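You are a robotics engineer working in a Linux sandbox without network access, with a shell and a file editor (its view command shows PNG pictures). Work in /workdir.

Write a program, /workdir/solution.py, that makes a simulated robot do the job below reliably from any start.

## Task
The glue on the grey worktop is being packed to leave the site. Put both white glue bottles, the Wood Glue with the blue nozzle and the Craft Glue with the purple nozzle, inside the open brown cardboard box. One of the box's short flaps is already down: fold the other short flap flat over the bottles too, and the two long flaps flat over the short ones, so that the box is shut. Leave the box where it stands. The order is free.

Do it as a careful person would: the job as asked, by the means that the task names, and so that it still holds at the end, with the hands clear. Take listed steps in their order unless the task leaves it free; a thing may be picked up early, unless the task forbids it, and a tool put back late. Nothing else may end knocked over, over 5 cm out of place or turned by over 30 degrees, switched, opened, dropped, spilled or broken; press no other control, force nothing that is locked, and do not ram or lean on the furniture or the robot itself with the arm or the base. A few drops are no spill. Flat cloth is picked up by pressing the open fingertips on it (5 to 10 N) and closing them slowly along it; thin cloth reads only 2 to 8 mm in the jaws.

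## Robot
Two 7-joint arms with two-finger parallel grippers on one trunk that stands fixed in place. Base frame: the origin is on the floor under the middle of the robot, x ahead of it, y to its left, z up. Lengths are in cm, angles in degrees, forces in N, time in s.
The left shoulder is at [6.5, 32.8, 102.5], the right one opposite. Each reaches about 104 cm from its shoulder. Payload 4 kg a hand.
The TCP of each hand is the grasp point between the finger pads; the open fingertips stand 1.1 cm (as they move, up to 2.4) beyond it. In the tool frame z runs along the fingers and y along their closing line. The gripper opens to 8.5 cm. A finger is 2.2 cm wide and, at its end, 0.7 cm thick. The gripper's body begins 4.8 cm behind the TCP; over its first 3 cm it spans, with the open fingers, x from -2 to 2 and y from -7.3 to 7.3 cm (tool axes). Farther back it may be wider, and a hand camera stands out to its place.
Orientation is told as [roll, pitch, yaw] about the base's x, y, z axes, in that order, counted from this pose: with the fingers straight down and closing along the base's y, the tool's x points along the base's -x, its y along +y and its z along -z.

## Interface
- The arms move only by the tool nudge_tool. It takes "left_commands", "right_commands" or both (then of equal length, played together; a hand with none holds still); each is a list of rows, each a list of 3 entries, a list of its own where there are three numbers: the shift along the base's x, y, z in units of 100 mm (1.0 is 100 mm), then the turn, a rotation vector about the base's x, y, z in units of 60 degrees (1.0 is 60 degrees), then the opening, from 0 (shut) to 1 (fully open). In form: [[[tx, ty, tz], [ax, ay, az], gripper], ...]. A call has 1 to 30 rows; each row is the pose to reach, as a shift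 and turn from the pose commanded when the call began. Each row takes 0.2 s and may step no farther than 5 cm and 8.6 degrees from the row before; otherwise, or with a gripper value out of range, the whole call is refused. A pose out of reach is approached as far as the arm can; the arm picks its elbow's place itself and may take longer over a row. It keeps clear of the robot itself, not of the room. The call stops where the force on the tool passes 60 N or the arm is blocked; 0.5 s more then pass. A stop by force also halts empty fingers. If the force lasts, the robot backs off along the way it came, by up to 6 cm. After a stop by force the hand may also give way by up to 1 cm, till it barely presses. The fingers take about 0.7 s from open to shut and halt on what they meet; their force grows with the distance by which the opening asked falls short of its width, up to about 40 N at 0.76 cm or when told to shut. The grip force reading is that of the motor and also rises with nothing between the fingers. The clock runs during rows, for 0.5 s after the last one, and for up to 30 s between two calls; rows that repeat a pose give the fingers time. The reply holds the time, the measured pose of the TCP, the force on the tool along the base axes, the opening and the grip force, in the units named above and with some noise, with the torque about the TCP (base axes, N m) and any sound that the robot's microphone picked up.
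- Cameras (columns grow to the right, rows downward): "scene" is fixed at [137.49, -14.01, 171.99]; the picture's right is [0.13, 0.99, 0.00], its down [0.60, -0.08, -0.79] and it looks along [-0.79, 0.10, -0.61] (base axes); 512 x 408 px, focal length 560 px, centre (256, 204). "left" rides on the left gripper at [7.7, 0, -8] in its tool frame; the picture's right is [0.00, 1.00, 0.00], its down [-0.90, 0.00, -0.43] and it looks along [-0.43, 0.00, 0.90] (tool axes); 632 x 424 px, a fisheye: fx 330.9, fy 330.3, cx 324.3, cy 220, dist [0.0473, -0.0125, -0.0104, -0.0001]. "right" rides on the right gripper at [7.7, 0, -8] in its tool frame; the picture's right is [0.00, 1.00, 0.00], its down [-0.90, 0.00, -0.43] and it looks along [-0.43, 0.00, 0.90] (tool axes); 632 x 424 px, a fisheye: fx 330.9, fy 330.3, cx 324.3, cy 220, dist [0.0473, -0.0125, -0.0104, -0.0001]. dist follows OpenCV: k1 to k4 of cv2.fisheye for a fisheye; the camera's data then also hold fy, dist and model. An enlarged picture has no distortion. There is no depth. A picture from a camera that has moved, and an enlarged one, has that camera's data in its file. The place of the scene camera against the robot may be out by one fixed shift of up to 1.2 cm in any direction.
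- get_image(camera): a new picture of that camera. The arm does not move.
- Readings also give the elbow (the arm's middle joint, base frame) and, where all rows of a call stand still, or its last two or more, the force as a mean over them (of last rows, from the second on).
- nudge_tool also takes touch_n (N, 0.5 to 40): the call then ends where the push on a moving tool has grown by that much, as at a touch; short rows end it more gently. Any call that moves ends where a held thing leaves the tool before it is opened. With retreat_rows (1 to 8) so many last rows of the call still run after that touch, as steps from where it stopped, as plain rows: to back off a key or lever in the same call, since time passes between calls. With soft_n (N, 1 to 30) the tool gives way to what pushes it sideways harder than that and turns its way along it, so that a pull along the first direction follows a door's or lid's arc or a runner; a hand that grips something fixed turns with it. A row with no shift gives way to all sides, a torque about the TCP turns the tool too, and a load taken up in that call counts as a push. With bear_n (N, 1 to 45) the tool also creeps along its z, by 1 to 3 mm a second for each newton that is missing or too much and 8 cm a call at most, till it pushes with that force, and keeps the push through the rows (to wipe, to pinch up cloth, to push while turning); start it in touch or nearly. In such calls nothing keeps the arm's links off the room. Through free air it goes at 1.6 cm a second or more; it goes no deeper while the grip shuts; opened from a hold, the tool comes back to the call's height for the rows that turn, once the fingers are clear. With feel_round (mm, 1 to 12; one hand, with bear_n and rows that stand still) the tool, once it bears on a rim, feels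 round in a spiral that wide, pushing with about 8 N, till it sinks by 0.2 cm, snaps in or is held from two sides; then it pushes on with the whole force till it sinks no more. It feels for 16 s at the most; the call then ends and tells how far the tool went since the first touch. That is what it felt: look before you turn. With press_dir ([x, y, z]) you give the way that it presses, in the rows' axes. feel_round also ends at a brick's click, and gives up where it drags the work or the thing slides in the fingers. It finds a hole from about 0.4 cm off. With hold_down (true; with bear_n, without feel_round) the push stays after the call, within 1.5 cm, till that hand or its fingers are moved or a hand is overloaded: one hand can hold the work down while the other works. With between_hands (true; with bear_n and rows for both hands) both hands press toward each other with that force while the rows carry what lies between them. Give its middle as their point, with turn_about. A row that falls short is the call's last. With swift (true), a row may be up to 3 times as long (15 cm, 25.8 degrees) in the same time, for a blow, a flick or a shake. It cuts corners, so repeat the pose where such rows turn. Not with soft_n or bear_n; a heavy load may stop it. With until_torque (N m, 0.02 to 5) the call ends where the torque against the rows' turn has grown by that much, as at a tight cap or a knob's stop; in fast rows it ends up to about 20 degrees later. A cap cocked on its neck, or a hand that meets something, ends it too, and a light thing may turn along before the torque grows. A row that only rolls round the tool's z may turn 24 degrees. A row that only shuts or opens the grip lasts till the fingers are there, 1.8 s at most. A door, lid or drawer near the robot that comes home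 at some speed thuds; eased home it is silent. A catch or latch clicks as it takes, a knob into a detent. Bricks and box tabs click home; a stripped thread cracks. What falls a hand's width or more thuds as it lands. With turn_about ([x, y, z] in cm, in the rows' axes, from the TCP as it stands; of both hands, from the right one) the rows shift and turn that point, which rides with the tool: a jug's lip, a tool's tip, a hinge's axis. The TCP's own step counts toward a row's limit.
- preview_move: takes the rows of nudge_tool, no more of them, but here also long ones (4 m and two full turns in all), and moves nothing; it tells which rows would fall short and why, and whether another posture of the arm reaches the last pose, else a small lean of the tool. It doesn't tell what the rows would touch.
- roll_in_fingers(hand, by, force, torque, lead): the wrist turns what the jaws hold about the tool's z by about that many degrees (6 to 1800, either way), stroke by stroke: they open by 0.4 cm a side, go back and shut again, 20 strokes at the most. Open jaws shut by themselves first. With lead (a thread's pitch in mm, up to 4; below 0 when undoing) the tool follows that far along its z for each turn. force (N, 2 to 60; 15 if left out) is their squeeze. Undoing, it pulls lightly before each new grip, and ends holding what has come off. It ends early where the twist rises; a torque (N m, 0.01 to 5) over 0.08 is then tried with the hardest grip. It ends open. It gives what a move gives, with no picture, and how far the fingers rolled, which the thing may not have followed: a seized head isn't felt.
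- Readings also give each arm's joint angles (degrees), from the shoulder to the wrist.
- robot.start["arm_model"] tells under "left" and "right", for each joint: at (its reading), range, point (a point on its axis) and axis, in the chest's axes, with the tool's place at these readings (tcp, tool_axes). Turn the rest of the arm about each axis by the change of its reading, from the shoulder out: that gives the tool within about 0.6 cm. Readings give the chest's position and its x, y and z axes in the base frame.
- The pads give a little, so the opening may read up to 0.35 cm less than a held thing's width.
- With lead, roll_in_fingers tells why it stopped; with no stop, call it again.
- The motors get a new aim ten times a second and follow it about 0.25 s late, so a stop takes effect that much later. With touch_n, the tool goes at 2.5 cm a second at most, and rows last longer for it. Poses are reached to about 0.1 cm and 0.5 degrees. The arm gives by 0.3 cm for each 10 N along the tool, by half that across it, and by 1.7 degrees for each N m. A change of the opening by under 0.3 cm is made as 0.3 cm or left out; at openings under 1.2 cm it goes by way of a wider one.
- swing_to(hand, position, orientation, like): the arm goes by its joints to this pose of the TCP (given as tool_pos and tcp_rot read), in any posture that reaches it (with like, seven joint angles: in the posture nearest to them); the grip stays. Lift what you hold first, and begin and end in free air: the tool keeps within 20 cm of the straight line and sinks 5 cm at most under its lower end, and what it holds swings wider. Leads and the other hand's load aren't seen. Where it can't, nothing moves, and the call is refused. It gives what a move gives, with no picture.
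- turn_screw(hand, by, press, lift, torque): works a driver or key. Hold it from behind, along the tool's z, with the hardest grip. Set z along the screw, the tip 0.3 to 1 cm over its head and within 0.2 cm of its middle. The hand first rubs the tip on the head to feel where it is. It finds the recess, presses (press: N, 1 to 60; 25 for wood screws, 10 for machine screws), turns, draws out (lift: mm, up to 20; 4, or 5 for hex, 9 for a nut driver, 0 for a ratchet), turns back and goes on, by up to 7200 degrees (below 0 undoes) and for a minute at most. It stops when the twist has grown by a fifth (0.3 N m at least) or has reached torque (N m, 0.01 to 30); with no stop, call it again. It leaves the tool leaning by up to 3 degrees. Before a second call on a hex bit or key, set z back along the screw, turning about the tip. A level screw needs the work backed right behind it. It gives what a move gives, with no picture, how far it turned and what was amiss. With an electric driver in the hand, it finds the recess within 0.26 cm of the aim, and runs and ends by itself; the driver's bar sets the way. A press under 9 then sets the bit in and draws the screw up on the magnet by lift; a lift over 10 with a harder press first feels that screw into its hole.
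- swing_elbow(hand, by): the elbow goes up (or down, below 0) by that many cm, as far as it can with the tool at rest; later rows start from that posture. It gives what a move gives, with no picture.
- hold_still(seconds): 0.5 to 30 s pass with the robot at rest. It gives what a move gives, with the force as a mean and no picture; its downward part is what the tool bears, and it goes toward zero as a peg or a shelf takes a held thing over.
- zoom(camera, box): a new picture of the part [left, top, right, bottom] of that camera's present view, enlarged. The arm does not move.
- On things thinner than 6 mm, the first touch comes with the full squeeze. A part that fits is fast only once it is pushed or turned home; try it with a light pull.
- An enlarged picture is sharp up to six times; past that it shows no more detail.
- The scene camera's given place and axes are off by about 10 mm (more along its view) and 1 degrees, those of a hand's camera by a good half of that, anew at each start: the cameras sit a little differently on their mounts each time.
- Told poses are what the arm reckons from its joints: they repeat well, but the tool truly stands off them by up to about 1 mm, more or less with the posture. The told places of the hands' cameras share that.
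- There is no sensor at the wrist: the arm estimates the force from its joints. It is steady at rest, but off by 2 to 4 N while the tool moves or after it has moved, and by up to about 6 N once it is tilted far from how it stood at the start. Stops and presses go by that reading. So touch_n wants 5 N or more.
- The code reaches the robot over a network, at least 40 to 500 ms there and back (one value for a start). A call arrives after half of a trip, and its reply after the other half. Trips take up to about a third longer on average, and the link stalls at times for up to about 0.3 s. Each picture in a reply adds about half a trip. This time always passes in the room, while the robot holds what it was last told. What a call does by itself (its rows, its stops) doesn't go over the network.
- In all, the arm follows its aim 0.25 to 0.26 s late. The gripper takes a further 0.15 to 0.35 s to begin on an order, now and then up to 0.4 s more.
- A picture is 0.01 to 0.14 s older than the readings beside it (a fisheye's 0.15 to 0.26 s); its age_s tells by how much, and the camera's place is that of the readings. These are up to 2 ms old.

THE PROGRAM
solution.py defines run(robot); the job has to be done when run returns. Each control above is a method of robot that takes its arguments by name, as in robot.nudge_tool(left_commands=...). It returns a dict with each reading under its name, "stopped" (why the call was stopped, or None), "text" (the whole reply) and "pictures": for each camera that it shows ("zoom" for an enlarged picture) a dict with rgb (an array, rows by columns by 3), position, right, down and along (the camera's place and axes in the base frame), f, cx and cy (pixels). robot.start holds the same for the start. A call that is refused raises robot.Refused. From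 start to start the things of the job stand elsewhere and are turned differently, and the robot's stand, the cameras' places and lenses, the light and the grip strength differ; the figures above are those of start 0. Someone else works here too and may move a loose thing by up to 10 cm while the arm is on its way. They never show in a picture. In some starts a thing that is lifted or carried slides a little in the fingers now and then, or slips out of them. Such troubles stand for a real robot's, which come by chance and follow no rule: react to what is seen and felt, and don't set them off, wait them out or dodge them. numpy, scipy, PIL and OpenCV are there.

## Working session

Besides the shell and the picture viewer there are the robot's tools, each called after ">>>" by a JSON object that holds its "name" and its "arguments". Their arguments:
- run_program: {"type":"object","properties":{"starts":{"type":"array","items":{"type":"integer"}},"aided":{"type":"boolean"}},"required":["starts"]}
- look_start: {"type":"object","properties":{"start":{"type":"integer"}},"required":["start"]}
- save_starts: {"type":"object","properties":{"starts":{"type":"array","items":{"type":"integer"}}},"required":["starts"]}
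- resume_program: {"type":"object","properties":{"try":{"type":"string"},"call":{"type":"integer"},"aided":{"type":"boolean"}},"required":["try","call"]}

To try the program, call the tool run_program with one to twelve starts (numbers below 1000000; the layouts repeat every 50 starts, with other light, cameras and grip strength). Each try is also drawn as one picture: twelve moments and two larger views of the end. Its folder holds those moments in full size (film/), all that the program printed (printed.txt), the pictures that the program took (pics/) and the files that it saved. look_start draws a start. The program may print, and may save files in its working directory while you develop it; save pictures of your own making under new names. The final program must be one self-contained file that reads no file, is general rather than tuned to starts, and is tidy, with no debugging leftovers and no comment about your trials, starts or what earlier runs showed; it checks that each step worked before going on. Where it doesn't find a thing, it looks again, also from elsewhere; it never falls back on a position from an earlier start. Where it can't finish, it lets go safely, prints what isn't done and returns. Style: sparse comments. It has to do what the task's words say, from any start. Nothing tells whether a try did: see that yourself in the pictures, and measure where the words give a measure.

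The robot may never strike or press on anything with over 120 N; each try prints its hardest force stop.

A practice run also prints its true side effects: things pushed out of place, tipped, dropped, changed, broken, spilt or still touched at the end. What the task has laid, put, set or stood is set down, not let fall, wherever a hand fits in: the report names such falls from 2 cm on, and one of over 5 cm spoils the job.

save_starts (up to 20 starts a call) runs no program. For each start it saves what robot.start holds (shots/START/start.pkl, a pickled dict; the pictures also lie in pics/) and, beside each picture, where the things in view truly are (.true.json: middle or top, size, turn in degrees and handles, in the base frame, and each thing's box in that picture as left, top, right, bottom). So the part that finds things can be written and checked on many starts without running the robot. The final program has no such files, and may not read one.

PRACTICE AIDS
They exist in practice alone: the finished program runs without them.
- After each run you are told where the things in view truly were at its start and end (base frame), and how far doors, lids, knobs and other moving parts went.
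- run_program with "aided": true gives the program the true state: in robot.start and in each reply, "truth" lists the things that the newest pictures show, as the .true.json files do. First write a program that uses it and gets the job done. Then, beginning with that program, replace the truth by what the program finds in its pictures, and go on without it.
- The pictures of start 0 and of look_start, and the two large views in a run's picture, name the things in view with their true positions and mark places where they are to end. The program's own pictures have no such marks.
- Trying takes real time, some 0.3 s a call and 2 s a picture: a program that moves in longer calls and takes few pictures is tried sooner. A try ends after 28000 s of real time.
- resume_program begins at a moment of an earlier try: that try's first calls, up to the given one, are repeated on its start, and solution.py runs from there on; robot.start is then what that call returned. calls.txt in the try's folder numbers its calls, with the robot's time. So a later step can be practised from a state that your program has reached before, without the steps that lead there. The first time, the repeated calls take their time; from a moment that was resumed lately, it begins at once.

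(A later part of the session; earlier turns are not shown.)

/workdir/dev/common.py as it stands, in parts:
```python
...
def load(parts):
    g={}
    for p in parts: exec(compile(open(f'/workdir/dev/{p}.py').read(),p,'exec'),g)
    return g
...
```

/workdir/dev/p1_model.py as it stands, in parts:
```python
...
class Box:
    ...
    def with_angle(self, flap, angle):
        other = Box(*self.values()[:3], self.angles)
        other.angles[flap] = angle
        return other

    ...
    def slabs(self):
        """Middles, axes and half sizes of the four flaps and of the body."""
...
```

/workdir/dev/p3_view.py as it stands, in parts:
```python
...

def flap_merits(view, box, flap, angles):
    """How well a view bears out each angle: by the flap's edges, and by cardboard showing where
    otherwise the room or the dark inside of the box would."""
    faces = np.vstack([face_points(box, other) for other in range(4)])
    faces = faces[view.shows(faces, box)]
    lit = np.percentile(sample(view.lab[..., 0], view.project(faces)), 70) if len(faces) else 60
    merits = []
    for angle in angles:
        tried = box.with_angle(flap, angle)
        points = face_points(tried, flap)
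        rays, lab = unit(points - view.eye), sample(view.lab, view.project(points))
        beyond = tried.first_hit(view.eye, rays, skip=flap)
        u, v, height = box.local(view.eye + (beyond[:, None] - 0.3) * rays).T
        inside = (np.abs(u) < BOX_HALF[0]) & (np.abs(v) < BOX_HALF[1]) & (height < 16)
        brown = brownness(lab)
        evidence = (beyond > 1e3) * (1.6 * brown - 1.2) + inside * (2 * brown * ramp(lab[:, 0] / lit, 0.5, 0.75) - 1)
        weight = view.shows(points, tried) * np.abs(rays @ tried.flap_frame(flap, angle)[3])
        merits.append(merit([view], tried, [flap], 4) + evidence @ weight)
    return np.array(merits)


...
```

```bash
cd /workdir/dev; cat p2_plan.py
```

```text
# ---------------------------------------------------------------- planning

class Score:
    """Residuals of a batch of candidates; a fault of 1 or more rules one out."""

    def __init__(self, n):
        self.parts, self.fault = [], np.zeros(n)

    def cost(self, residual):
        self.parts.append(residual.reshape(len(self.fault), -1).astype(np.float32))

    def limit(self, excess, room, weight=1.0):
        x = np.maximum(excess / room, 0).reshape(len(self.fault), -1)
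        self.cost(weight * (x + 5 * np.maximum(x - 0.7, 0)))
        self.fault = np.maximum(self.fault, x.max(1))

    def residuals(self):
        return np.concatenate(self.parts, 1)

    def total(self):
        return sum(np.einsum("ij,ij->i", p, p) for p in self.parts)


def optimise(judge, seeds, scale, keep=8, rounds=18):
    """Levenberg-Marquardt from the best seeds; gives values, cost and fault of the best result."""
    size = seeds.shape[1]
    cost = np.concatenate([judge(seeds[i:i + 300]).total() for i in range(0, len(seeds), 300)])
    order = np.argsort(cost)[:keep]
    best, cost, damping = seeds[order], cost[order], np.full(len(order), 3.0)
    probes = np.vstack([np.zeros(size), 0.02 * np.diag(scale)])
    factors = np.array([0.1, 0.5, 3.0, 30.0])
    for turn in range(rounds):
        n, rows, before = len(best), np.arange(len(best)), cost
        r = judge((best[:, None] + probes).reshape(-1, size)).residuals().reshape(n, size + 1, -1)
        jac = (r[:, 1:] - r[:, :1]) / 0.02
        normal = (jac @ jac.transpose(0, 2, 1)).astype(float)
        slope = (jac @ r[:, 0, :, None]).astype(float)
        tries = damping[:, None] * factors
        steps = np.linalg.solve(normal[:, None] + tries[..., None, None] * np.eye(size), -slope[:, None])[..., 0]
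        steps /= np.maximum(1, np.abs(steps).max(-1, keepdims=True) / 1.5)
        trials = best[:, None] + steps * scale
        costs = judge(trials.reshape(-1, size)).total().reshape(n, -1)
        pick = costs.argmin(1)
        better = costs[rows, pick] < cost
        best = np.where(better[:, None], trials[rows, pick], best)
        cost = np.minimum(costs[rows, pick], cost)
        damping = np.clip(np.where(better, tries[rows, pick], damping * 30), 0.05, 1e5)
        if turn > 3 and (before - cost).max() < 0.01 * cost.min():
            break
        if turn % 4 == 3 and n > 2:
            order = np.argsort(cost)[:max(2, n * 2 // 3)]
            best, cost, damping = best[order], cost[order], damping[order]
    fault = judge(best).fault
    k = np.argmin(cost + 1e3 * (fault >= 1))
    return best[k], cost[k], fault[k]


def carried(poses, spheres):
    """Base-frame middles of tool-frame spheres, as [candidate, step, xyz, sphere]."""
    axes, middles = axes_of(poses).astype(np.float32), spheres[..., :3].astype(np.float32)
    turned = axes.reshape(len(poses), -1, 3) @ np.swapaxes(middles, -1, -2)
    return turned.reshape(*poses.shape[:2], 3, -1) + poses[..., :3, None].astype(np.float32)


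def keep_clear(score, world, points, radii, margin=(3.0, 0.8), skip=None, floor=True):
    """margin: the gap that is wanted and the gap that is needed."""
    radii, (wanted, needed) = np.float32(radii), (np.float32(m) for m in margin)
    score.limit(wanted - (world.distance(points, skip) - radii), wanted - needed, 0.5)
    if floor:
        score.limit(0.8 - (points[..., 2, :] - radii - WORKTOP).min(-1), 0.8)
    if world.worktop is not None:
        score.limit(2.0 - (world.worktop.distance(points) - radii), 3.5, 0.8)


LINK_STOPS = np.array([0.0, 0.25, 0.45, 0.62, 0.8])


def link_spheres(arm, elbows, wrists):
    fore = elbows[..., None] + (wrists - elbows)[..., None] * LINK_STOPS
    upper = elbows[..., None] + (arm.shoulder - elbows)[..., None] * LINK_STOPS[1:3]
    return np.concatenate([fore, upper], -1), np.array([6.5, 5.0, 4.8, 4.8, 4.8, 5.5, 5.5])


def judge_arm(score, arm, q, poses, world):
    """Reach, joint ranges and links along the paths; gives the joint angles."""
    wrists = poses[..., :3] - WRIST_BACK * axes_of(poses)[..., 2]
    stretch = np.linalg.norm(wrists - arm.shoulder, axis=-1)
    score.limit(stretch - (STRETCH - 2.2), 2.2)
    score.limit(36.0 - stretch, 8.0)
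    joints, elbows = arm.follow(q, poses)
    beyond = np.maximum(joints - arm.range[:, 1], arm.range[:, 0] - joints)
    score.limit(np.degrees(beyond[..., [0, 1, 2, 4, 6]]) + 25, 21.0, 0.7)
    score.limit(np.degrees(beyond[..., 5]) + 12, 10.0, 0.7)
    score.cost(0.03 * np.maximum(20 - np.degrees(np.abs(joints[..., 5])), 0))
    score.cost(1.2 * np.diff(joints, axis=1))
    keep_clear(score, world, *link_spheres(arm, elbows, wrists), margin=(5.0, 1.5))
    return joints


def lead_in(arm, poses, steps=8):
    """Joint angles after a straight move to each of the poses."""
    keys = np.stack([np.broadcast_to(arm.pose, poses.shape), poses], 1)
    return arm.follow(arm.q, between(keys, [steps]))[0][:, -1]


def easing(world, ends, spheres, steps, margin):
    """Margins along a path that begin and end at the gaps which the hand has there."""
    gaps = world.distance(carried(ends[None], spheres))[0] - spheres[:, 3]
    progress = np.linspace(0, 1, steps)
    short = np.c_[1 - progress, progress ** 4] @ np.maximum(margin[1] + 0.6 - gaps, 0)
    return margin[0] - short, margin[1] - short


def plan_transit(arm, world, goal, rng):
    """Key poses from the arm's present pose to the goal, or None."""
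    spheres, straight = hand_spheres(arm.width), np.array([arm.pose, goal])

    def keys_of(vias):
        ends = np.broadcast_to(straight, (len(vias), 2, 6))
        return np.concatenate([ends[:, :1], vias.reshape(len(vias), -1, 6), ends[:, 1:]], 1)

    def judge_poses(poses, stride):
        score = Score(len(poses))
        margin = easing(world, straight, spheres, poses.shape[1], (3.5, 0.8))
        points = carried(poses, spheres)
        keep_clear(score, world, points, spheres[:, 3], margin)
        score.cost(0.05 * np.maximum(WORKTOP + 24 - (points[..., 2, :] - spheres[:, 3]).min(-1), 0))
        score.cost(0.08 * np.diff(poses, axis=1) * [1, 1, 1, 0.3, 0.3, 0.3])
        judge_arm(score, arm, arm.q, poses[:, stride - 1::stride], world)
        return score

    def judge(vias):
        return judge_poses(between(keys_of(vias), [12, 18, 12]), 3)

    present_fault = judge_poses(arm.pose[None, None], 1).fault[0] + 0.02
    if judge_poses(finely(straight, 0.6, 1.2)[None], 1).fault[0] < np.clip(present_fault, 0.35, 0.8):
        return straight
    for n in (200, 600, 1200):
        seeds = np.empty((n, 2, 6))
        for k, end in enumerate(straight):
            f = rng.uniform(0, 0.4, (n, 1)) ** 1.5
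            size = rng.uniform(0, 1, (n, 1))
            seeds[:, k] = backed(end * (1 - f) + straight[1 - k] * f, size * rng.uniform(0, 22, (n, 1)))
            seeds[:, k] += size * rng.normal([0, 0, 10, 0, 8, 0], [6, 6, 7, 15, 12, 10], (n, 6))
        vias, _, _ = optimise(judge, seeds.reshape(n, -1), np.tile([4, 4, 4, 12, 12, 15], 2), n // 40, 14)
        keys = keys_of(vias[None])[0]
        if judge_poses(finely(keys, 0.6, 1.2)[None], 1).fault[0] < np.clip(present_fault, 1.0, 1.2):
            return keys
    return None


def plan_unfolding(arm, world, goal, rng):
    """Postures that lead from the arm's first posture to one with room to work."""
    last = arm.roomy_posture(goal)
    spheres = hand_spheres(FULL_OPENING)

    def judge(vias):
        ends = np.broadcast_to([arm.q, last], (len(vias), 2, 7))
        q = between(np.concatenate([ends[:, :1], vias.reshape(-1, 2, 7), ends[:, 1:]], 1), [8, 8, 8])
        tcp, axes, points, _ = (v.reshape(*q.shape[:2], *v.shape[1:]) for v in arm.forward(q.reshape(-1, 7)))
        hand = axes @ spheres[:, :3].T + tcp[..., None]
        score = Score(len(q))
        keep_clear(score, world, hand, spheres[:, 3], (8.0, 1.0))
        keep_clear(score, world, *link_spheres(arm, points[:, :, 3], points[:, :, 5]), margin=(8.0, 2.0))
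        score.limit(np.degrees(np.maximum(q - arm.range[:, 1], arm.range[:, 0] - q)) + 5, 6.0)
        score.cost(0.3 * np.maximum(arm.pose[2] + 2 - tcp[..., 2], 0))
        score.cost(0.1 * np.diff(tcp, axis=1))
        score.cost(3 * np.diff(q, axis=1, prepend=ends[:, :1]))
        return score

    line = np.r_[arm.q * 2 + last, arm.q + last * 2] / 3
    seeds = line + rng.normal(0, 0.3, (150, 14)) * np.linspace(0, 1, 150)[:, None]
    return np.vstack([optimise(judge, seeds, np.full(14, 0.2), 4, 12)[0].reshape(2, 7), last])


def plan_view(arm, world, target, rng, distance, pitch, aside=0.0, roll=0.0, baseline=0.0):
    """A pose, or two a baseline apart, whose camera sees the target: `pitch` from straight down."""
    bearing = heading_of(target - arm.shoulder)
    spheres = hand_spheres(arm.width)
    wish = np.array([distance, bearing + aside, pitch, roll])
    cameras = np.array([[7.7, arm.side * y, -8.0] for y in {0.0, baseline}])

    def poses_for(v):
        sight = level(v[:, 1]) * np.sin(np.radians(v[:, 2:3])) - UP * np.cos(np.radians(v[:, 2:3]))
        pose = np.column_stack([target - v[:, :1] * sight, v[:, 1], v[:, 2] + 20, v[:, 3]])
        return shifted(pose[:, None], -cameras @ axes_of(pose).transpose(0, 2, 1)), pose[:, :3]

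    def judge(v):
        poses, eyes = poses_for(v)
        score = Score(len(v))
        score.cost((v - wish) / [8, 25, 14, 20])
        keep_clear(score, world, carried(poses, spheres), spheres[:, 3], (7.0, 2.5))
        judge_arm(score, arm, lead_in(arm, poses[:, 0]), poses, world)
        if not world.box.holds(target - 3 * UP) or target[2] < WORKTOP + BOX_HEIGHT - 3:
            ray = target[:, None] + unit(eyes - target)[..., None] * np.arange(2.0, 36.0, 1.5)
            score.cost(np.maximum(3.5 - World(world.box).distance(ray), 0) * 0.4)
        return score

    seeds = wish + rng.normal(0, 1, (200, 4)) * [8, 30, 15, 5] * np.linspace(0, 1, 200)[:, None]
    v, cost, fault = optimise(judge, seeds, np.array([4.0, 10, 8, 10]), 4, 8)
    return (poses_for(v[None])[0][0], cost) if fault < 1 else ([], np.inf)


def grasp_effort(arm, world, caps, tilts):
    """How hard it would be for the arm to take a standing bottle at each of these places."""
    spheres, efforts = hand_spheres(6.5), []
    for aside, tilt in product((0, 25, -25, 50, -50), tilts):
        grasp = np.c_[caps, heading_of(caps - arm.shoulder) + aside, np.tile([tilt, 0], (len(caps), 1))]
        poses = np.stack([backed(grasp, 12), backed(grasp, 6), grasp, shifted(backed(grasp, 6), 12 * UP)], 1)
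        score = Score(len(caps))
        keep_clear(score, world, carried(poses, spheres), spheres[:, 3], (5.0, 1.0))
        judge_arm(score, arm, lead_in(arm, poses[:, 0]), poses, world)
        efforts.append(score.total() + (aside / 40) ** 2)
    return np.min(efforts, 0)


class Carry:
    """Taking a bottle with one arm and standing it in the box or at a spot on the worktop.

    A standing bottle is taken by its cap, a fallen one by its body. The values are the grasp's
    heading and tilt, the spot in the box's frame, the tool's turn on the way there and three
    poses in between.
    """
    SCALE = np.array([10, 6, 2.5, 2.5, 10, 4, 4] + [3, 3, 3, 10, 8] * 3, float)
    LEGS = [2, 8, 14, 10, 10, 2]
    HOVER, STANDOFF = 2.5, 11.0

    def __init__(self, arm, world, bottle, favoured=None, into_box=True, flip=False):
        self.arm, self.world, self.bottle = arm, world, bottle
        self.favoured, self.into_box, self.flip = favoured, into_box, flip
        self.by_cap = bottle.standing()
        self.holding = None
        self.values, self.cost, self.fault = None, np.inf, np.inf
        self.hold_width = 2 * (CAP_RADIUS if self.by_cap else BOTTLE_HALF[0])
        self.least_width = 2 * (CAP_RADIUS if self.by_cap else BOTTLE_HALF[1]) - 0.6
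        self.open_width = 6.5 if self.by_cap else FULL_OPENING

    def grasps(self, v):
        if self.holding is not None:
            return np.tile(self.holding, (len(v), 1))
        axis = self.bottle.axis
        pose = np.column_stack([np.zeros((len(v), 3)), v[:, :2], np.zeros(len(v))])
        plain, sign = axes_of(pose), -1 if self.flip else 1
        roll = np.degrees(np.arctan2(sign * plain[..., 1] @ axis, sign * plain[..., 0] @ axis))
        usual = 0 if self.by_cap else wrap(heading_of(self.bottle.cap - self.arm.shoulder) - heading_of(sign * axis))
        pose[:, 5] = usual + wrap(roll - usual)
        along = plain[..., 2]
        if self.by_cap:
            return shifted(pose, self.bottle.cap - 0.65 * (along @ axis)[:, None] * axis - 0.9 * along)
        slope, middle = np.abs(axes_of(pose)[:, 2, 1:2]), self.bottle.at(7.0)
        under = self.world.box.support(middle)
        if middle[2] < under + 4:
            middle[2] = under + BOTTLE_HALF[1] + 0.5 * (under > WORKTOP)
        return shifted(pose, middle + (0.3 + 2.0 * slope) * UP - 0.2 * along)

    def keys(self, v):
        """Key poses from the grasp to the set-down, and the bottle's turn between the two."""
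        grasp = self.grasps(v)
        down = grasp.copy()
        down[:, 3:] += v[:, 4:7]
        turn = axes_of(down) @ axes_of(grasp).transpose(0, 2, 1)
        middle = dot(turn, (self.bottle.at(7.0) - grasp[:, :3])[:, None])
        down[:, :3] = self.world.box.place(v[:, 2], v[:, 3], 7.0 + BOX_FLOOR * self.into_box) - middle
        vias = np.concatenate([v[:, 7:].reshape(-1, 3, 5), np.zeros((len(v), 3, 1))], 2)
        vias += np.stack([grasp, down, down], 1)
        ends = [grasp, shifted(grasp, self.HOVER * UP), shifted(down, self.HOVER * UP), down]
        return np.concatenate([np.stack(ends[:2], 1), vias, np.stack(ends[2:], 1)], 1), turn

    def judge_load(self, score, poses, grasp, down, turn):
        world, bottle = self.world, self.bottle
        spheres, radii = bottle.spheres()[:, :3], bottle.spheres()[:, 3]
        load = carried(poses, (spheres - grasp[:, None, :3]) @ axes_of(grasp))
        from_start, from_end = (np.linalg.norm(poses[..., :3] - e[:, None, :3], axis=-1) for e in (grasp, down))
        leaving = np.clip(1.5 - from_start / 10, 0, 1)[..., None]
        short = np.maximum(2.2 - (world.distance(spheres.T) - radii), 0) * leaving
        keep_clear(score, World(world.box, world.capsules), load, radii, (3.4 - short, 1.0 - short), floor=False)
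        lowest = (load[..., 2, :] - radii).min(-1) - WORKTOP
        score.limit(np.minimum(0.5 * np.minimum(from_start, from_end), 3) - 1 - lowest, 2.0, 0.6)
        if world.worktop is not None:
            short = np.maximum(2.0 - (world.worktop.distance(spheres.T) - radii), 0) * leaving
            score.limit(3.0 - short - (world.worktop.distance(load) - radii), 3.0, 0.8)
            # over the worktop, away from its edge, in case it slips
            foot = load[..., 4]
            outside = ramp((np.abs(world.box.local(foot)[..., :2]) - BOX_HALF).max(-1), -3, 3)
            score.cost(0.045 * outside * np.maximum(np.clip(4 + lowest, 0, 18) - world.worktop.from_edge(foot), 0))
        if self.by_cap:
            upward = dot(axes_of(poses)[..., 2, :], (bottle.axis @ axes_of(grasp))[:, None])
            score.limit(np.degrees(np.arccos(np.clip(upward, -1, 1))), 40.0, 0.6)
        score.limit(np.abs(turn @ bottle.axis - UP), 0.04)

    def judge(self, v, fine=False):
        keys, turn = self.keys(v)
        grasp, down = keys[:, 0], keys[:, -1]
        poses = finely(keys[0], 0.6, 1.2)[None] if fine else between(keys, self.LEGS)
        score, world = Score(len(v)), self.world
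        shut, spread = hand_spheres(self.hold_width), hand_spheres(self.open_width)
        keep_clear(score, world, carried(poses, shut), shut[:, 3], (3.0, 0.6))
        self.judge_load(score, poses, grasp, down, turn)
        score.limit(np.r_[1.0 if self.holding is None else -30.0, 2.0, 2.0] - v[:, 9::5], 1.0)
        score.cost(0.08 * np.diff(poses, axis=1) * [1, 1, 1, 0.3, 0.3, 0.3])
        free = [backed(down, d) for d in (0, 3, 6)]
        arm_path = [poses[:, ::1 if fine else 3], keys[:, -2:], free[-1][:, None]]
        q = self.arm.q
        if self.holding is None:
            approach = [backed(grasp, d) for d in np.linspace(self.STANDOFF, 0, 5)]
            free += approach
            arm_path.insert(0, np.stack(approach[::2], 1))
            q = lead_in(self.arm, approach[0])
            slant = angle_between(axes_of(grasp)[..., 2], -self.bottle.axis)
            if self.by_cap:
                score.limit(np.abs(slant - 35), 30.0 if self.into_box else 55.0, 1.2)
            else:
                score.limit(np.abs(axes_of(grasp)[:, 2, 1]), 0.42, 1.5)
                score.limit(np.abs(slant - 90) - 22, 22.0)
        keep_clear(score, world, carried(np.stack(free, 1), spread), spread[:, 3], (2.5, 0.3))
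        joints = judge_arm(score, self.arm, q, np.concatenate(arm_path, 1), world)
        # near a straight wrist the arm's way is hard to foresee
        score.cost(0.08 * np.maximum(18 - np.degrees(np.abs(joints[..., 5])), 0))
        if self.into_box:
            score.limit(np.abs(v[:, 2:4]) - (BOX_HALF - 5), 2.0)
        else:
            score.limit(np.abs(v[:, 2:4] - self.favoured), 1.5)
        if self.favoured is not None:
            score.cost(0.3 * (v[:, 2:4] - self.favoured))
        return score

    def seeds(self, rng, n):
        box, shoulder = self.world.box, self.arm.shoulder
        v = np.zeros((n, len(self.SCALE)))
        v[:, 0] = heading_of(self.bottle.cap - shoulder) + rng.normal(0, 22 if self.by_cap else 35, n)
        v[:, 1] = rng.uniform(15, 52 if self.into_box else 85, n) if self.by_cap else rng.uniform(0, 45, n)
        v[:, 2:4] = rng.uniform([-5, -9], [13, 9], (n, 2)) if self.into_box else self.favoured
        grasp = self.grasps(v)
        spot = box.place(v[:, 2], v[:, 3], 0.0)
        v[:, 4] = heading_of(spot - shoulder) - grasp[:, 3] + rng.normal(0, 15, n)
        x, y, z = (self.bottle.axis @ axes_of(grasp)).T
        v[:, 5] = np.degrees(np.arccos(np.clip(-z, -1, 1))) - grasp[:, 4]
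        v[:, 6] = wrap(np.degrees(np.arctan2(-y, x)) - grasp[:, 5])
        way = (spot - grasp[:, :3])[:, :2]
        if not self.into_box:
            v[:, 4] += rng.normal(0, 25, n)
            bend, rise = rng.normal(0, 4, (n, 2)), rng.uniform(2, 7 if self.by_cap else 12, n)
            over_the_box = rng.random(n) < 0.3
            rise[over_the_box] += 33
            bend[over_the_box] -= unit((spot - shoulder)[over_the_box, :2]) * 12
            for k, f in enumerate((0.25, -0.35, -0.1)):
                v[:, 7 + 5 * k:12 + 5 * k] = np.column_stack([f * way + bend, rise, f * v[:, 4:6]])
            return v
        inward = unit((spot - shoulder)[:, :2])
        lift, lean = rng.uniform(25, 40, n), rng.uniform(0, 20, n)
        back = unit((shoulder - grasp[:, :3])[:, :2]) * rng.uniform(0, 22, (n, 1)) + rng.normal(0, 4, (n, 2))
        rise = np.maximum(lift * rng.uniform(0.5, 1, n) - (self.bottle.at(7.0)[2] - WORKTOP - 5), 3)
        v[:, 7:12] = np.column_stack([back, rise, np.zeros(n), lean])
        over = -unit(way) * rng.uniform(0, 22, (n, 1)) - inward * rng.uniform(0, 22, (n, 1))
        v[:, 12:17] = np.column_stack([over, lift, -v[:, 4] * rng.uniform(0, 0.4, n), lean])
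        within = (box.opening() - spot)[:, :2] * rng.uniform(0, 1, (n, 1)) - inward * rng.uniform(0, 7, (n, 1))
        v[:, 17:22] = np.column_stack([within, rng.uniform(14, 27, n), np.zeros(n), lean / 2])
        return v

    def solve(self, rng, n=900):
        seeds = self.seeds(rng, n) if n else self.values[None]
        if n and self.values is not None:
            seeds[0] = self.values
        self.values, self.cost, self.fault = optimise(self.judge, seeds, self.SCALE, max(1, n // 75), 22)
        if self.fault < 1:
            self.fault = self.judge(self.values[None], fine=True).fault[0]
        return self.fault < 1

    def path(self):
        return self.keys(self.values[None])[0][0]

    def bottle_at(self, pose):
        grasp = self.path()[0]
        turn = axes_of(pose) @ axes_of(grasp).T
        return Bottle(pose[:3] + turn @ (self.bottle.cap - grasp[:3]), turn @ self.bottle.axis)

    def delivered(self):
        return self.bottle_at(self.path()[-1])


class Drag:
    """Drawing a fallen bottle to where it can be gripped, with the shut fingers pressed on top of it.

    The values are the shift over the worktop, and the tool's heading, tilt and roll at either end.
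    """
    SCALE = np.array([3, 3] + [10, 8, 15] * 2, float)

    def __init__(self, arm, world, bottle):
        self.arm, self.world, self.bottle = arm, world, bottle
        self.values, self.cost, self.fault = None, np.inf, np.inf

    def keys(self, v):
        top = self.bottle.at(6.0) + np.clip(self.bottle.cap[2] - WORKTOP, *BOTTLE_HALF[::-1]) * UP
        pads = top + UP + np.c_[v[:, :2], np.zeros(len(v))][:, None] * [[0], [1]]
        ends = backed(np.concatenate([pads, v[:, 2:].reshape(-1, 2, 3)], 2), fingertip(0) - 1.0)
        over = shifted(ends, 3.5 * UP)
        return np.stack([backed(over[:, 0], 8), over[:, 0], ends[:, 0], ends[:, 1], over[:, 1]], 1)

    def judge(self, v):
        keys, score, world = self.keys(v), Score(len(v)), self.world
        poses, spheres = np.concatenate([keys[:, :1], between(keys, [3, 2, 10, 1])], 1), hand_spheres(0.0)
        fingers = spheres[:, 2] > -5
        keep_clear(score, world, carried(poses, spheres), spheres[:, 3], (2.5, np.where(fingers, -0.3, 0.6)))
        judge_arm(score, self.arm, lead_in(self.arm, poses[:, 0]), poses[:, ::2], world)
        score.limit(np.abs(v[:, 3::3]) - 35, 33.0)
        score.cost(np.c_[0.03 * v[:, :2], 0.02 * (v[:, 5:] - v[:, 2:5]), 0.01 * v[:, 4]])
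        shift = np.c_[v[:, :2], np.zeros(len(v))]
        body = np.array([self.bottle.at(height) for height in (2.0, 7.0, 12.0, 16.0)]).T
        way = body + (shift[:, None] * np.linspace(0, 1, 9)[:, None])[..., None]
        for gaps in (world.distance(way), world.worktop.distance(way)):
            score.limit(np.minimum(gaps[:, :1], 5.0) - gaps, 1.0, 0.5)
            score.cost(0.15 * np.maximum(9 - gaps[:, -1], 0))
        middle = way[:, -1, :, 1]
        inland = world.worktop.from_edge(middle)
        score.limit(np.minimum(world.worktop.from_edge(body[:, 1:2].T), 9) - inland, 3.0)
        score.cost(0.15 * np.maximum(12 - inland, 0))
        score.cost(0.2 * np.maximum(15 - world.distance(middle.T + 15 * UP[:, None]), 0))
        score.cost(0.2 * np.maximum(np.linalg.norm((middle - self.arm.shoulder)[:, :2], axis=1) - 58, 0))
        score.limit(6 - np.linalg.norm(shift, axis=1), 3.0)
        return score

    def solve(self, rng, n=900):
        v = np.zeros((n, 8))
        v[:, :2] = rng.normal(0, 12, (n, 2))
        bearing = heading_of(self.bottle.at(6.0) - self.arm.shoulder)
        v[:, 2:5] = v[:, 5:] = rng.uniform([bearing - 60, 5, -90], [bearing + 60, 65, 90], (n, 3))
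        self.values, self.cost, self.fault = optimise(self.judge, v, self.SCALE, n // 75, 22)
        return self.fault < 1

    def path(self):
        return self.keys(self.values[None])[0]


def rank(plan):
    return plan.cost + 1e3 * (plan.fault >= 1)


def difficulty(route):
    return sum(rank(plan) + 1 for plan in route)


def best_of(plans, rng, n=900):
    for plan in plans:
        plan.solve(rng, n)
    return min(plans, key=rank)


class Stroke:
    """Pushing a flap from its present angle to another, with the shut fingers or one open finger.

    The finger bears on the flap's face or, where the arm cannot get behind it, across an edge.
    The values are, for each of four stages: the fingertip's place along the hinge and up the flap,
    and the tool's heading, tilt and roll.
    """
    SCALE = np.tile([1.5, 1.0, 10, 10, 15], 4).astype(float)
    RADIUS, STANDOFF = 1.1, 2.5

    def __init__(self, arm, world, flap, last, finger=0):
        self.arm, self.world, self.flap, self.finger = arm, world, flap, finger
        self.first, self.last = world.box.angles[flap], last
        self.width = FULL_OPENING if finger else 0.0
        self.tip = np.array([0, finger * (FULL_OPENING / 2 + 0.4), fingertip(self.width) - 1.0])
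        self.values, self.cost, self.fault = None, np.inf, np.inf

    def contacts(self, v, steps):
        half, length = FLAPS[self.flap, 3:]
        stages = v.reshape(len(v), 4, 5)
        stages = np.concatenate([stages[:, :1], between(stages, [steps] * 3)], 1)
        angles = np.linspace(self.first, self.last, 3 * steps + 1)
        hinge, along, up, out = self.world.box.flap_frame(self.flap, angles)
        out = out * np.sign(self.first - self.last)
        s, r = stages[..., 0], stages[..., 1]
        poses = np.concatenate([np.zeros_like(stages[..., :3]), stages[..., 2:]], -1)
        axes = axes_of(poses)
        d = axes[..., 2]
        rising = np.maximum(dot(d, out), 0)
        room = np.stack([half - np.abs(s), length - r])
        entering = np.maximum(np.stack([-np.sign(s) * (d @ along), -dot(d, up)]), 0.02)
        edge = np.argmin(room / entering, 0)[None]
        overlap, entering = (np.take_along_axis(a, edge, 0)[0] for a in (room, entering))
        purchase = np.maximum(entering / np.hypot(entering, rising), 0.3)
        off = np.clip(overlap / entering, 0, 4) * rising + (self.RADIUS + CARD / 2) / purchase
        poses[..., :3] = hinge + s[..., None] * along + r[..., None] * up + off[..., None] * out - axes @ self.tip
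        # the finger comes in from beside the edge that it is to cross
        beside = np.where(edge[0, ..., None] == 0, np.sign(s)[..., None] * along, up)
        away = self.STANDOFF * unit(entering[..., None] * out + rising[..., None] * beside)
        before, after = shifted(poses[:, :1], away[:, :1]), shifted(poses[:, -1:], away[:, -1:])
        return (np.concatenate([before, poses, after], 1), np.r_[angles[0], angles, angles[-1]],
                room.min(0), r, purchase)

    def judge(self, v, steps=5):
        poses, angles, overlap, lever, purchase = self.contacts(v, steps)
        score, world = Score(len(v)), self.world
        spheres = hand_spheres(self.width)
        fingers = spheres[:, 2] > -5
        points = carried(poses, spheres)
        margin = np.where(fingers, 1.0, 2.5), np.where(fingers, -0.1, 0.6)
        keep_clear(score, world, points, spheres[:, 3], margin, self.flap)
        rest = (np.arange(len(spheres)) > 3) | (spheres[:, 1] * self.finger < 0)
        gap = world.box.flap_distance(self.flap, *(points[..., i, rest] for i in range(3)), angles[:, None])
        wanted, room = np.where(fingers[rest], 0.2, 2.0), np.where(fingers[rest], 0.9, 1.6)
        score.limit(wanted - (gap - spheres[rest, 3]), room, 0.5)
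        score.limit(2.2 - overlap, 1.6)
        score.limit(10.0 - lever, 3.5)
        score.limit(1.0 - purchase, 0.55)
        if self.last <= FLAT:
            score.limit(poses[:, -2, 4] - 45, 25.0)
        score.cost(np.diff(v.reshape(-1, 4, 5), axis=1) * [0.15, 0.2, 0.02, 0.02, 0.015])
        score.cost(v[:, 4::5] * 0.004)
        tallest = np.clip(0.0, *sorted([self.first, self.last]))
        swept = World(world.box.with_angle(self.flap, tallest), world.capsules, world.worktop)
        judge_arm(score, self.arm, lead_in(self.arm, poses[:, 0], 10), poses, swept)
        return score

    def solve(self, rng, n=900):
        half, length = FLAPS[self.flap, 3:]
        hinge = self.world.box.flap_frame(self.flap, np.float64(0))[0]
        v = np.empty((n, 4, 5))
        at_edge, on_face = rng.choice([-1, 1], (n, 1)) * (half - 1.6), rng.uniform(3 - half, half - 3, (n, 1))
        v[..., 0] = np.where(rng.random((n, 1)) < 0.6, at_edge, on_face)
        v[..., 1] = length - 2.0
        f = np.linspace(0, 1, 4)
        turn = rng.uniform(-75, 75, (n, 1))
        v[..., 2] = heading_of(hinge - self.arm.shoulder) + turn * (1 - f * rng.uniform(0, 0.8, (n, 1)))
        v[..., 3] = rng.uniform(45, 105, (n, 1)) * (1 - f ** 2) + rng.uniform(35, 85, (n, 1)) * f ** 2
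        v[..., 4] = rng.normal(80 * self.finger, 35, (n, 1))
        self.values, self.cost, self.fault = optimise(self.judge, v.reshape(n, -1), self.SCALE, n // 75, 22)
        if self.fault < 1:
            self.fault = self.judge(self.values[None], 12).fault[0]
        return self.fault < 1

    def path(self):
        return self.contacts(self.values[None], 12)[0][0]
```

```bash
cd /workdir/dev; ls; cat build.sh common.py debug.py; ls ../shots | wc -l; ls ../shots | tr '\n' ' '; nproc
```

```text
build.sh
common.py
debug.py
embed.py
force.py
kin0.py
lib0.py
mock.py
mont.py
moved.py
old_job.py
p1_model.py
p2_plan.py
p3_caps.py
p3_truth.py
p3_view.py
p4_robot.py
p5_job.py
resume.py
run_truth.py
t_17.py
t_bot.py
t_cal.py
t_dims.py
t_drop.py
t_drop2.py
t_find.py
t_flap.py
t_follow.py
t_held.py
t_lie.py
t_lyfit.py
t_lying.py
t_map.py
t_moved.py
t_moved2.py
t_plan.py
t_prof.py
t_right.py
t_rough.py
t_stat.py
#!/bin/bash
cd /workdir/dev; cat p1_model.py p2_plan.py p3_view.py p3_caps.py p4_robot.py p5_job.py "$@" > ../solution.py; python -c "import ast;ast.parse(open('/workdir/solution.py').read())"; wc -l ../solution.py
import json,pickle,sys,time,os
os.environ.setdefault('OPENBLAS_NUM_THREADS','1')
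import numpy as np
np.set_printoptions(precision=1,suppress=True,linewidth=200)
def load(parts):
    g={}
    for p in parts: exec(compile(open(f'/workdir/dev/{p}.py').read(),p,'exec'),g)
    return g
def start(i): return pickle.load(open(f'/workdir/shots/{i}/start.pkl','rb'))
def truth(i):
    T={}
    for c in ['scene','left','right']:
        for t in json.load(open(f'/workdir/shots/{i}/pics/000_{c}.true.json'))['things']: T[(t['name'],tuple(t['centre']))]=t
    T=list(T.values()); box=[t for t in T if t['name']=='cardboard box'][0]
    bs=sorted([t for t in T if t['name']=='glue bottle'],key=lambda t:-np.arctan2(t['centre'][1],t['centre'][0]))
    return (box['centre'][0],box['centre'][1],box['yaw']),[(b['centre'][0],b['centre'][1],b['yaw']) for b in bs]
import glob,cv2
def records(run):
    rec=pickle.load(open(f'/workdir/runs/{run}/rec.pkl','rb'))
    files=[f for f in sorted(glob.glob(f'/workdir/runs/{run}/pics/*.png')) if not os.path.basename(f).startswith('000')]
    for r,f in zip(rec,files):
        assert r['cam'] in f
        r['file']=f; r['pic']=dict(r['pic'],rgb=cv2.imread(f)[:,:,::-1].copy())
    return rec[:len(files)]
def blockers(g,arms,cam,origin):
    S=np.vstack([a.spheres() for a in arms]); return S[np.linalg.norm(S[:,:3]-origin,axis=1)>S[:,3]+1.5]
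def set_arms(g,arms,reply):
    for a in arms:
        a.q=np.radians(reply[a.hand+'_joint angles']); a.pose=g['pose_of'](np.array(reply[a.hand+'_tool_pos']),a.told_axes(reply)); a.width=min(8.5,max(0,reply[a.hand+'_gripper_width']))
def draw(g,v,box,out=None,sc=1):
    im=cv2.resize(v.rgb,None,fx=sc,fy=sc,interpolation=cv2.INTER_CUBIC); o=g['Outline'](v,box).match(3)
    for p,f in zip(o.pixels,o.found()): cv2.circle(im,tuple(((p+.5)*sc-.5).round().astype(int).tolist()),1,(0,255,0) if f>.5 else (255,0,0),-1)
    if out: cv2.imwrite(out,im[:,:,::-1])
    return im
RUNS=['007_start0','007_start2']+['008_start%d'%i for i in(6,17,23,25,29,44)]
def true_box(g,T,like=None):
    b=[t for t in T if t['name']=='cardboard box']
    if not b: return None
    b=b[0]; yaw=b['yaw']; ang=np.full(4,np.nan); ys=[]
    for t in T:
        if 'flap' in t['name']:
            h=g['heading_of'](np.array(t['pivot'])-b['centre']); k=np.argmin(np.abs(g['wrap'](h-yaw-g['FLAPS'][:,0]))); ang[k]=t['now']; ys.append(g['wrap'](h-yaw-g['FLAPS'][k,0]))
    return np.r_[b['centre'][:2],yaw+(np.mean(ys) if ys else 0),ang]
def run_views(g,run):
    i=int(run.split('start')[1]); s=start(i); arms=[g['Arm'](s,h) for h in g['HANDS']]; M={c:np.zeros(6) for c in('scene','left','right')}
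    p=s['pictures']['scene']; first=g['View'](p,'scene',M,blockers(g,arms,'scene',p['position'])); R=records(run)
    for r in R:
        set_arms(g,arms,r['reply']); r['view']=g['View'](r['pic'],r['cam'],M,blockers(g,arms,r['cam'],r['pic']['position'])); r['poses']={a.hand:a.pose.copy() for a in arms}
    return first,R,M
def calibrated(g,run):
    first,R,M=run_views(g,run); MS=('scene','left','right')
    sc,box=g['search_box']([first],g['Box'](0,0,0),(55,0),70,np.arange(0,360,10.),['scene'])
    V=[r['view'] for r in R if 'measure_box' in r['caller']]
    box=g['fit_box'](V,box,np.array([4,4,4,1,1,1,.1]),(30,20,14,9,6,4,3,3),MS)
    return first,R,M,V,box
def table_frame(i): return {17:-45.,25:45.}.get(i,0.)
def fake_worktop(g,i,box):
    W=g['Worktop'](); R=g['Box'](0,0,table_frame(i)); G=np.stack(np.meshgrid(np.arange(50,118,.5),np.arange(-62,95,.5),[0.]),-1).reshape(-1,3); P=[]
    def blk(x0,x1,y0,y1,h): G[(G[:,0]>x0)&(G[:,0]<x1)&(G[:,1]>y0)&(G[:,1]<y1),2]=h
    for k in ((86,92,-51,-45,19),(97,103,-12,18,5),(91,105,15,20,4),(103,111,-40,-26,3),(63,75,54,78,3.5),(98,112,45,54,24),(92,108,64,74,26)):
        blk(*k)
        P.append(np.stack(np.meshgrid(np.arange(k[0],k[1],.7),np.arange(k[2],k[3],.7),np.arange(1,k[4],.7)),-1).reshape(-1,3))
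    P=R.place(*np.vstack([G]+P).T); P=P[~box.holds(P)]; W.add(P,g['World'](box)); return W
def ready_arms(g,i,box):
    s=start(i); arms=[g['Arm'](s,h) for h in g['HANDS']]
    for arm in arms:
        h=arm.side*max(arm.side*g['heading_of'](box.origin-arm.shoulder)+35,12); arm.pose=np.r_[(arm.shoulder+42*g['level'](h))[:2],139,h,58,0]; arm.q=arm.roomy_posture(arm.pose)
    return arms
def why(g,plan,thr=.75):
    S=g['Score']; old=S.limit; out=[]
    def lim(s,e,room,w=1.):
        x=np.maximum(e/room,0); f=sys._getframe(1); nm=f.f_code.co_name; ln=f.f_lineno
        if nm=='keep_clear': ln='%d<%d'%(ln,f.f_back.f_lineno)
        if x.max()>thr: out.append('%s:%s %.2f@%s'%(nm[:6],ln,x.max(),tuple(int(k) for k in np.unravel_index(x.argmax(),x.shape)[1:])))
        old(s,e,room,w)
    S.limit=lim; plan.judge(plan.values[None]); S.limit=old; return '; '.join(out)
def edit(f,pairs):
    s=open(f).read()
    for a,b in pairs:
        assert s.count(a)==1,(s.count(a),a)
        s=s.replace(a,b)
    open(f,'w').write(s)
def rec_views(g,run,sel=None):
    """records with views built from the mounts and box that the job had then"""
    i=int(run.split('start')[1])%50; s=start(i); arms=[g['Arm'](s,h) for h in g['HANDS']]
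    rec=pickle.load(open(f'/workdir/runs/{run}/rec.pkl','rb'))
    files=[f for f in sorted(glob.glob(f'/workdir/runs/{run}/pics/*.png'),key=lambda f:int(os.path.basename(f).split('_')[0])) if not os.path.basename(f).startswith('000')]
    out={}
    for k,(r,f) in enumerate(zip(rec,files),1):
        if sel is not None and not(sel(k,r) if callable(sel) else k in sel): continue
        assert r['cam'] in f
        set_arms(g,arms,r['reply']); r['file']=f; M=rec[min(max(k,9),len(rec)-1)]['mounts']
        r['view']=g['View'](dict(r['pic'],rgb=cv2.imread(f)[:,:,::-1].copy()),r['cam'],M,blockers(g,arms,r['cam'],r['pic']['position']))
        b=rec[min(max(k,9),len(rec)-1)]['box']; r['Box']=g['Box'](*b[:3],b[3:]); out[k]=r
    return out


# ======== development only
import pickle,time,sys,traceback
np.set_printoptions(precision=1,suppress=True,linewidth=250)
D=dict(t=0,truth={},rec=[],job=None,T0=time.time(),brief=[]); LOG=open('log.txt','w')
def log(*a,brief=False):
    s=' '.join(('%.2f'%x if isinstance(x,(float,np.floating)) else str(x)) for x in a); LOG.write('[%.0f] %s\n'%(D['t'],s)); LOG.flush()
    if brief: D['brief'].append(s)
def tb(b):
    T=[t for t in D.get('T',[]) if t['name']=='glue bottle']
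    if not T or b is None: return ''
    t=min(T,key=lambda t:np.linalg.norm(t['centre']-b.at(8.75))); return 'err%s tilt%s/%.0f yaw%s/%.0f'%(b.at(8.75)-t['centre'],t.get('tilt'),angle_between(b.axis,UP),t.get('yaw'),heading_of(b.axis))
def bs(b): return 'None' if b is None else '%s%s'%(b.cap,'' if b.axis[2]>.999 else (b.axis*100).round().astype(int))
def wrap_(owner,name,after=None,before=None):
    f=getattr(owner,name) if owner else globals()[name]
    def w(*a,**k):
        if before: before(*a,**k)
        r=f(*a,**k)
        if after: after(r,*a,**k)
        return r
    setattr(owner,name,w) if owner else globals().__setitem__(name,w)
def on_call(r,s,control,**k):
    D['t']=r.get('time_s',D['t']); D['n']=D.get('n',0)+1
    if control!='get_image': D['reply']=r
    if control=='get_image':
        cam=k['camera']; D['T']=r.get('truth',[]); J=D['job']; f=sys._getframe(2); names=[]
        while f and len(names)<3:
            if f.f_code.co_name not in('w','<listcomp>','take'): names.append(f.f_code.co_name)
            f=f.f_back
        D['rec'].append(dict(cam=cam,caller='/'.join(names),truth=D['T'],reply={a:b for a,b in D['reply'].items() if a not in('pictures','truth','text')},pic={a:b for a,b in r['pictures'][cam].items() if a!='rgb'},
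            box=J.box and J.box.values(),mounts={c:m.copy() for c,m in J.eyes.mounts.items()},bottles={n:(b.cap,b.axis) for n,b in J.bottles.items()}))
        pickle.dump(D['rec'],open('rec.pkl','wb'))
    if r.get('stopped') and not('as much as was asked' in r['stopped'] and k.get('touch_n')==5): log('STOP',r['stopped'][:110],'call',D['n'],brief=True)
wrap_(Hands,'call',on_call)
wrap_(Hands,'play',lambda r,s,arm,keys,**k: r=='it fell short' and log('SHORT',arm.pose,np.atleast_2d(keys)[-1],np.degrees(arm.q),brief=True))
wrap_(Hands,'lower',lambda r,s,arm,h,b: log(' lowered to',arm.pose[2]-h,'w',arm.width))
wrap_(Hands,'grip',lambda r,s,arm,w: w==0 and log(' grip',arm.width,'call',D['n']))
wrap_(Trouble,'__init__',lambda r,s,m: log('TROUBLE',m,'call',D.get('n'),brief=True))
def boxerr(box):
    T=D.get('T',[]); b=[t for t in T if t['name']=='cardboard box']
    return '' if not b or box is None else 'true %s %s %s'%(b[0]['centre'][:2],b[0]['yaw'],[t['now'] for t in T if 'flap' in t['name']])
wrap_(Eyes,'find_box',lambda r,s,v: log('find_box',r,s.box and s.box.values(),boxerr(s.box)))
wrap_(Eyes,'calibrate',lambda r,s,v: log('calibrate',r,s.box.values(),boxerr(s.box),[round(float(f/(e+.01)),2) for f,e in(agreement([x],s.box) for x in v)],brief=not r))
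wrap_(Eyes,'follow_box',lambda r,s,v: (not r or np.any(D['b0']!=s.box.values())) and log('BOX' if not r else 'box',len(v),D['b0'],'>',s.box.values(),boxerr(s.box),brief=not r),lambda s,v: D.__setitem__('b0',s.box.values()))
wrap_(None,'sightings',lambda r,n,v,box: log('  sight',n[0],len(v),'pic',len(D['rec']),' '.join('%.1f%s'%(s,bs(b)) for s,b in r[:3]),tb(r[0][1]) if r else ''))
wrap_(Job,'locate',lambda r,s,n: log('located',n,r,bs(s.bottles.get(n)),brief=not r or not s.bottles[n].standing()))
wrap_(Job,'glance',lambda r,s,n,arm,e: r is None and log('GONE',n[0],bs(e),'pic',len(D['rec']),brief=True))
wrap_(Job,'fetch',lambda r,s,n,p: log('left',n[0],bs(s.bottles.get(n)),'packed',s.packed(n)),
      lambda s,n,p: (log('%s%s%s%s:%.0f/%.2f'%(n[0],p.arm.hand[0],'' if p.by_cap else '-up','' if p.into_box else '-STAGE',p.cost,p.fault),brief=True),log(' keys','call',D['n'],str(p.path().round().astype(int)).replace('\n',''))))
wrap_(Job,'drag',None,lambda s,n,p: (log('%s%s-DRAG:%.0f/%.2f'%(n[0],p.arm.hand[0],p.cost,p.fault),brief=True),log(' keys','call',D['n'],str(p.path().round().astype(int)).replace('\n',''))))
def dump(job,*a):
    D.setdefault('states',{})[D['n']]=dict(box=job.box.values(),mounts={c:m.copy() for c,m in job.eyes.mounts.items()},bottles={n:(b.cap,b.axis) for n,b in job.bottles.items()},unsure=set(job.unsure),worktop={k:np.copy(v) if v is not None else None for k,v in vars(job.eyes.worktop).items()})
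    pickle.dump(D['states'],open('states.pkl','wb'))
wrap_(Job,'review_box',None,dump); wrap_(Job,'plan_next',None,dump)
wrap_(Job,'expect_fall',None,lambda s,n: log('FALL',n[0],s.box.local(s.bottles[n].at(0.)).round().astype(int),brief=True))
wrap_(Job,'push',None,lambda s,p: (log('f%d%s%s>%.0f:%.2f'%(p.flap,p.arm.hand[0],'*'*abs(p.finger),p.last,p.fault),brief=True),log(' call',D['n'],p.values[:5])))
wrap_(Eyes,'settle_box',lambda r,s,v: log('settled',s.box.values(),'false alarms',len(s.false_alarms)-1,brief=True))
_work=Job.work
def work(s):
    try: _work(s)
    except Trouble: raise
    except Exception: log(traceback.format_exc(),brief=True); raise
Job.work=work
wrap_(Job,'__init__',lambda r,s,robot: D.__setitem__('job',s))
_run=run
class Proxy:
    def __init__(s,r): s.r=r; D['reply']=r.start
    def __getattr__(s,k): return getattr(s.r,k)
    def get_image(s,camera): r=s.r.get_image(camera=camera); on_call(r,None,'get_image',camera=camera); return r
def run(robot):
    robot=Proxy(robot)
    try: _run(robot)
    except Exception: log(traceback.format_exc(),brief=True)
    print('%.0fs/%.0fs'%(D['t'],time.time()-D['T0']),' | '.join(D['brief']))
50
0 1 10 11 12 13 14 15 16 17 18 19 2 20 21 22 23 24 25 26 27 28 29 3 30 31 32 33 34 35 36 37 38 39 4 40 41 42 43 44 45 46 47 48 49 5 6 7 8 9 2
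```

```bash
cd /workdir/dev; cp -r /workdir/dev /workdir/dev_bak3; cat > t_127.py <<'EOF'
from common import *
import traceback
g=load(['p1_model','p2_plan','p3_view','p3_caps','p4_robot','p5_job'])
def pic(f):
    j=json.load(open(f+'.json')); j['rgb']=cv2.imread(f+'.png')[:,:,::-1].copy(); return j
p=pic('/workdir/runs/020_start127/pics/068_left'); print({k:v for k,v in p.items() if k!='rgb'})
M={c:np.zeros(6) for c in g['CAMERAS']}
box=g['Box'](72.7,-1.6,78.6)
v=g['View'](p,'left',M,np.array([[0,0,0,1.]]))
for flap in range(3):
    for a in np.arange(-90,61,.5):
        b=box.with_angle(flap,a); m,f,h=b.slabs(); s=(v.eye-m[flap])@f[flap]
        if (np.abs(s)<h[flap]+1).all(): print('camera in flap frame',flap,a,s,h[flap])
        try: g['flap_merits'](v,box,flap,[a])
        except Exception as e: print(flap,a,repr(e),traceback.extract_tb(e.__traceback__)[-2:][0])
EOF
python t_127.py; cat t_find.py; for r in 020_start231 ; do cat ../runs/$r/pics/000_scene.json; done; echo; cat ../shots/31/pics/000_scene.json; ls -d ../runs/*start{131,181}; for d in ../runs/*start{131,181}; do cat $d/pics/000_scene.json; echo; done
```

```text
{'position': [70.51, 28.11, 118.8], 'right': [-0.6385, -0.7696, -0.0078], 'down': [-0.7459, 0.6213, -0.2401], 'along': [0.1897, -0.1475, -0.9707], 'f': 330.9, 'cx': 324.3, 'cy': 220.0, 'fy': 330.3, 'dist': [0.0473, -0.0125, -0.0104, -0.0001], 'model': 'fisheye', 'age_s': 0.177}
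camera in flap frame 0 53.0 [8.  4.8 1.1] [13.1  6.8  0.2]
camera in flap frame 0 53.5 [8.  4.8 1. ] [13.1  6.8  0.2]
camera in flap frame 0 54.0 [8.  4.8 0.9] [13.1  6.8  0.2]
camera in flap frame 0 54.5 [8.  4.8 0.8] [13.1  6.8  0.2]
camera in flap frame 0 55.0 [8.  4.8 0.7] [13.1  6.8  0.2]
camera in flap frame 0 55.5 [8.  4.8 0.6] [13.1  6.8  0.2]
camera in flap frame 0 56.0 [8.  4.8 0.5] [13.1  6.8  0.2]
camera in flap frame 0 56.5 [8.  4.8 0.4] [13.1  6.8  0.2]
camera in flap frame 0 57.0 [8.  4.9 0.3] [13.1  6.8  0.2]
camera in flap frame 0 57.5 [8.  4.9 0.2] [13.1  6.8  0.2]
camera in flap frame 0 58.0 [8.  4.9 0.1] [13.1  6.8  0.2]
0 58.0 ValueError('need at least one array to concatenate') <FrameSummary file p3_view, line 104 in __init__>
camera in flap frame 0 58.5 [8.  4.9 0. ] [13.1  6.8  0.2]
0 58.5 ValueError('need at least one array to concatenate') <FrameSummary file p3_view, line 104 in __init__>
camera in flap frame 0 59.0 [ 8.   4.9 -0.1] [13.1  6.8  0.2]
0 59.0 ValueError('need at least one array to concatenate') <FrameSummary file p3_view, line 104 in __init__>
camera in flap frame 0 59.5 [ 8.   4.9 -0.2] [13.1  6.8  0.2]
camera in flap frame 0 60.0 [ 8.   4.9 -0.3] [13.1  6.8  0.2]
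camera in flap frame 0 60.5 [ 8.   4.8 -0.4] [13.1  6.8  0.2]
from common import *
g=load(['p1_model','p2_plan','p3_view','p3_caps']); globals().update(g)
out=[]
for i in map(int,sys.argv[1:]):
    s=start(i); arms=[Arm(s,h) for h in HANDS]; M={c:np.zeros(6) for c in CAMERAS}; p=s['pictures']['scene']
    v=View(p,'scene',M,blockers(g,arms,'scene',p['position'])); sh,box=search_box([v],Box(0,0,0),(55,0),70,np.arange(0,360,10.),['scene']); b,_=truth(i)
    e=np.hypot(*(box.origin[:2]-b[:2])); y=abs(wrap(box.yaw-b[2])); out.append('%d:%.2f%s'%(i,sh,'' if e<4 and y<5 else '(BAD %.0f %.0f)'%(e,y)))
print(' '.join(out))
{"position": [22.21, -53.64, 171.71], "right": [0.8162, -0.5777, 0.0], "down": [-0.3538, -0.4998, -0.7906], "along": [0.4567, 0.6453, -0.6123], "f": 560.5, "cx": 256.0, "cy": 204.0, "age_s": 0.1}
{"position": [40.76, -56.22, 181.46], "right": [0.9324, -0.3613, 0.0], "down": [-0.2629, -0.6783, -0.6861], "along": [0.2479, 0.6398, -0.7275], "f": 560.5, "cx": 256.0, "cy": 204.0, "age_s": 0.034}../runs/016_start131
../runs/017_start181
{"position": [34.27, -53.65, 180.37], "right": [0.8904, -0.4552, 0.0], "down": [-0.3237, -0.6332, -0.7031], "along": [0.32, 0.626, -0.7111], "f": 560.5, "cx": 256.0, "cy": 204.0, "age_s": 0.014}
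{"position": [29.7, -52.3, 178.73], "right": [0.8578, -0.5139, 0.0], "down": [-0.3548, -0.5923, -0.7234], "along": [0.3718, 0.6206, -0.6904], "f": 560.5, "cx": 256.0, "cy": 204.0, "age_s": 0.09}
```

>>> {"name": "save_starts", "arguments": {"starts": [231,331,431,531,302,303,304,305,306,307,308,309,310,311,312,313,314,315,316,317]}}

```text
shots/231: start.pkl, pics/000_scene.true.json, pics/000_right.true.json, pics/000_left.true.json
shots/331: start.pkl, pics/000_scene.true.json, pics/000_right.true.json, pics/000_left.true.json
shots/431: start.pkl, pics/000_scene.true.json, pics/000_right.true.json, pics/000_left.true.json
shots/531: start.pkl, pics/000_scene.true.json, pics/000_right.true.json, pics/000_left.true.json
shots/302: start.pkl, pics/000_scene.true.json, pics/000_right.true.json, pics/000_left.true.json
shots/303: start.pkl, pics/000_scene.true.json, pics/000_right.true.json, pics/000_left.true.json
shots/304: start.pkl, pics/000_scene.true.json, pics/000_right.true.json, pics/000_left.true.json
shots/305: start.pkl, pics/000_scene.true.json, pics/000_right.true.json, pics/000_left.true.json
shots/306: start.pkl, pics/000_scene.true.json, pics/000_right.true.json, pics/000_left.true.json
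shots/307: start.pkl, pics/000_scene.true.json, pics/000_right.true.json, pics/000_left.true.json
shots/308: start.pkl, pics/000_scene.true.json, pics/000_right.true.json, pics/000_left.true.json
shots/309: start.pkl, pics/000_scene.true.json, pics/000_right.true.json, pics/000_left.true.json
shots/310: start.pkl, pics/000_scene.true.json, pics/000_right.true.json, pics/000_left.true.json
shots/311: start.pkl, pics/000_scene.true.json, pics/000_right.true.json, pics/000_left.true.json
shots/312: start.pkl, pics/000_scene.true.json, pics/000_right.true.json, pics/000_left.true.json
shots/313: start.pkl, pics/000_scene.true.json, pics/000_right.true.json, pics/000_left.true.json
shots/314: start.pkl, pics/000_scene.true.json, pics/000_right.true.json, pics/000_left.true.json
shots/315: start.pkl, pics/000_scene.true.json, pics/000_right.true.json, pics/000_left.true.json
shots/316: start.pkl, pics/000_scene.true.json, pics/000_right.true.json, pics/000_left.true.json
shots/317: start.pkl, pics/000_scene.true.json, pics/000_right.true.json, pics/000_left.true.json
```

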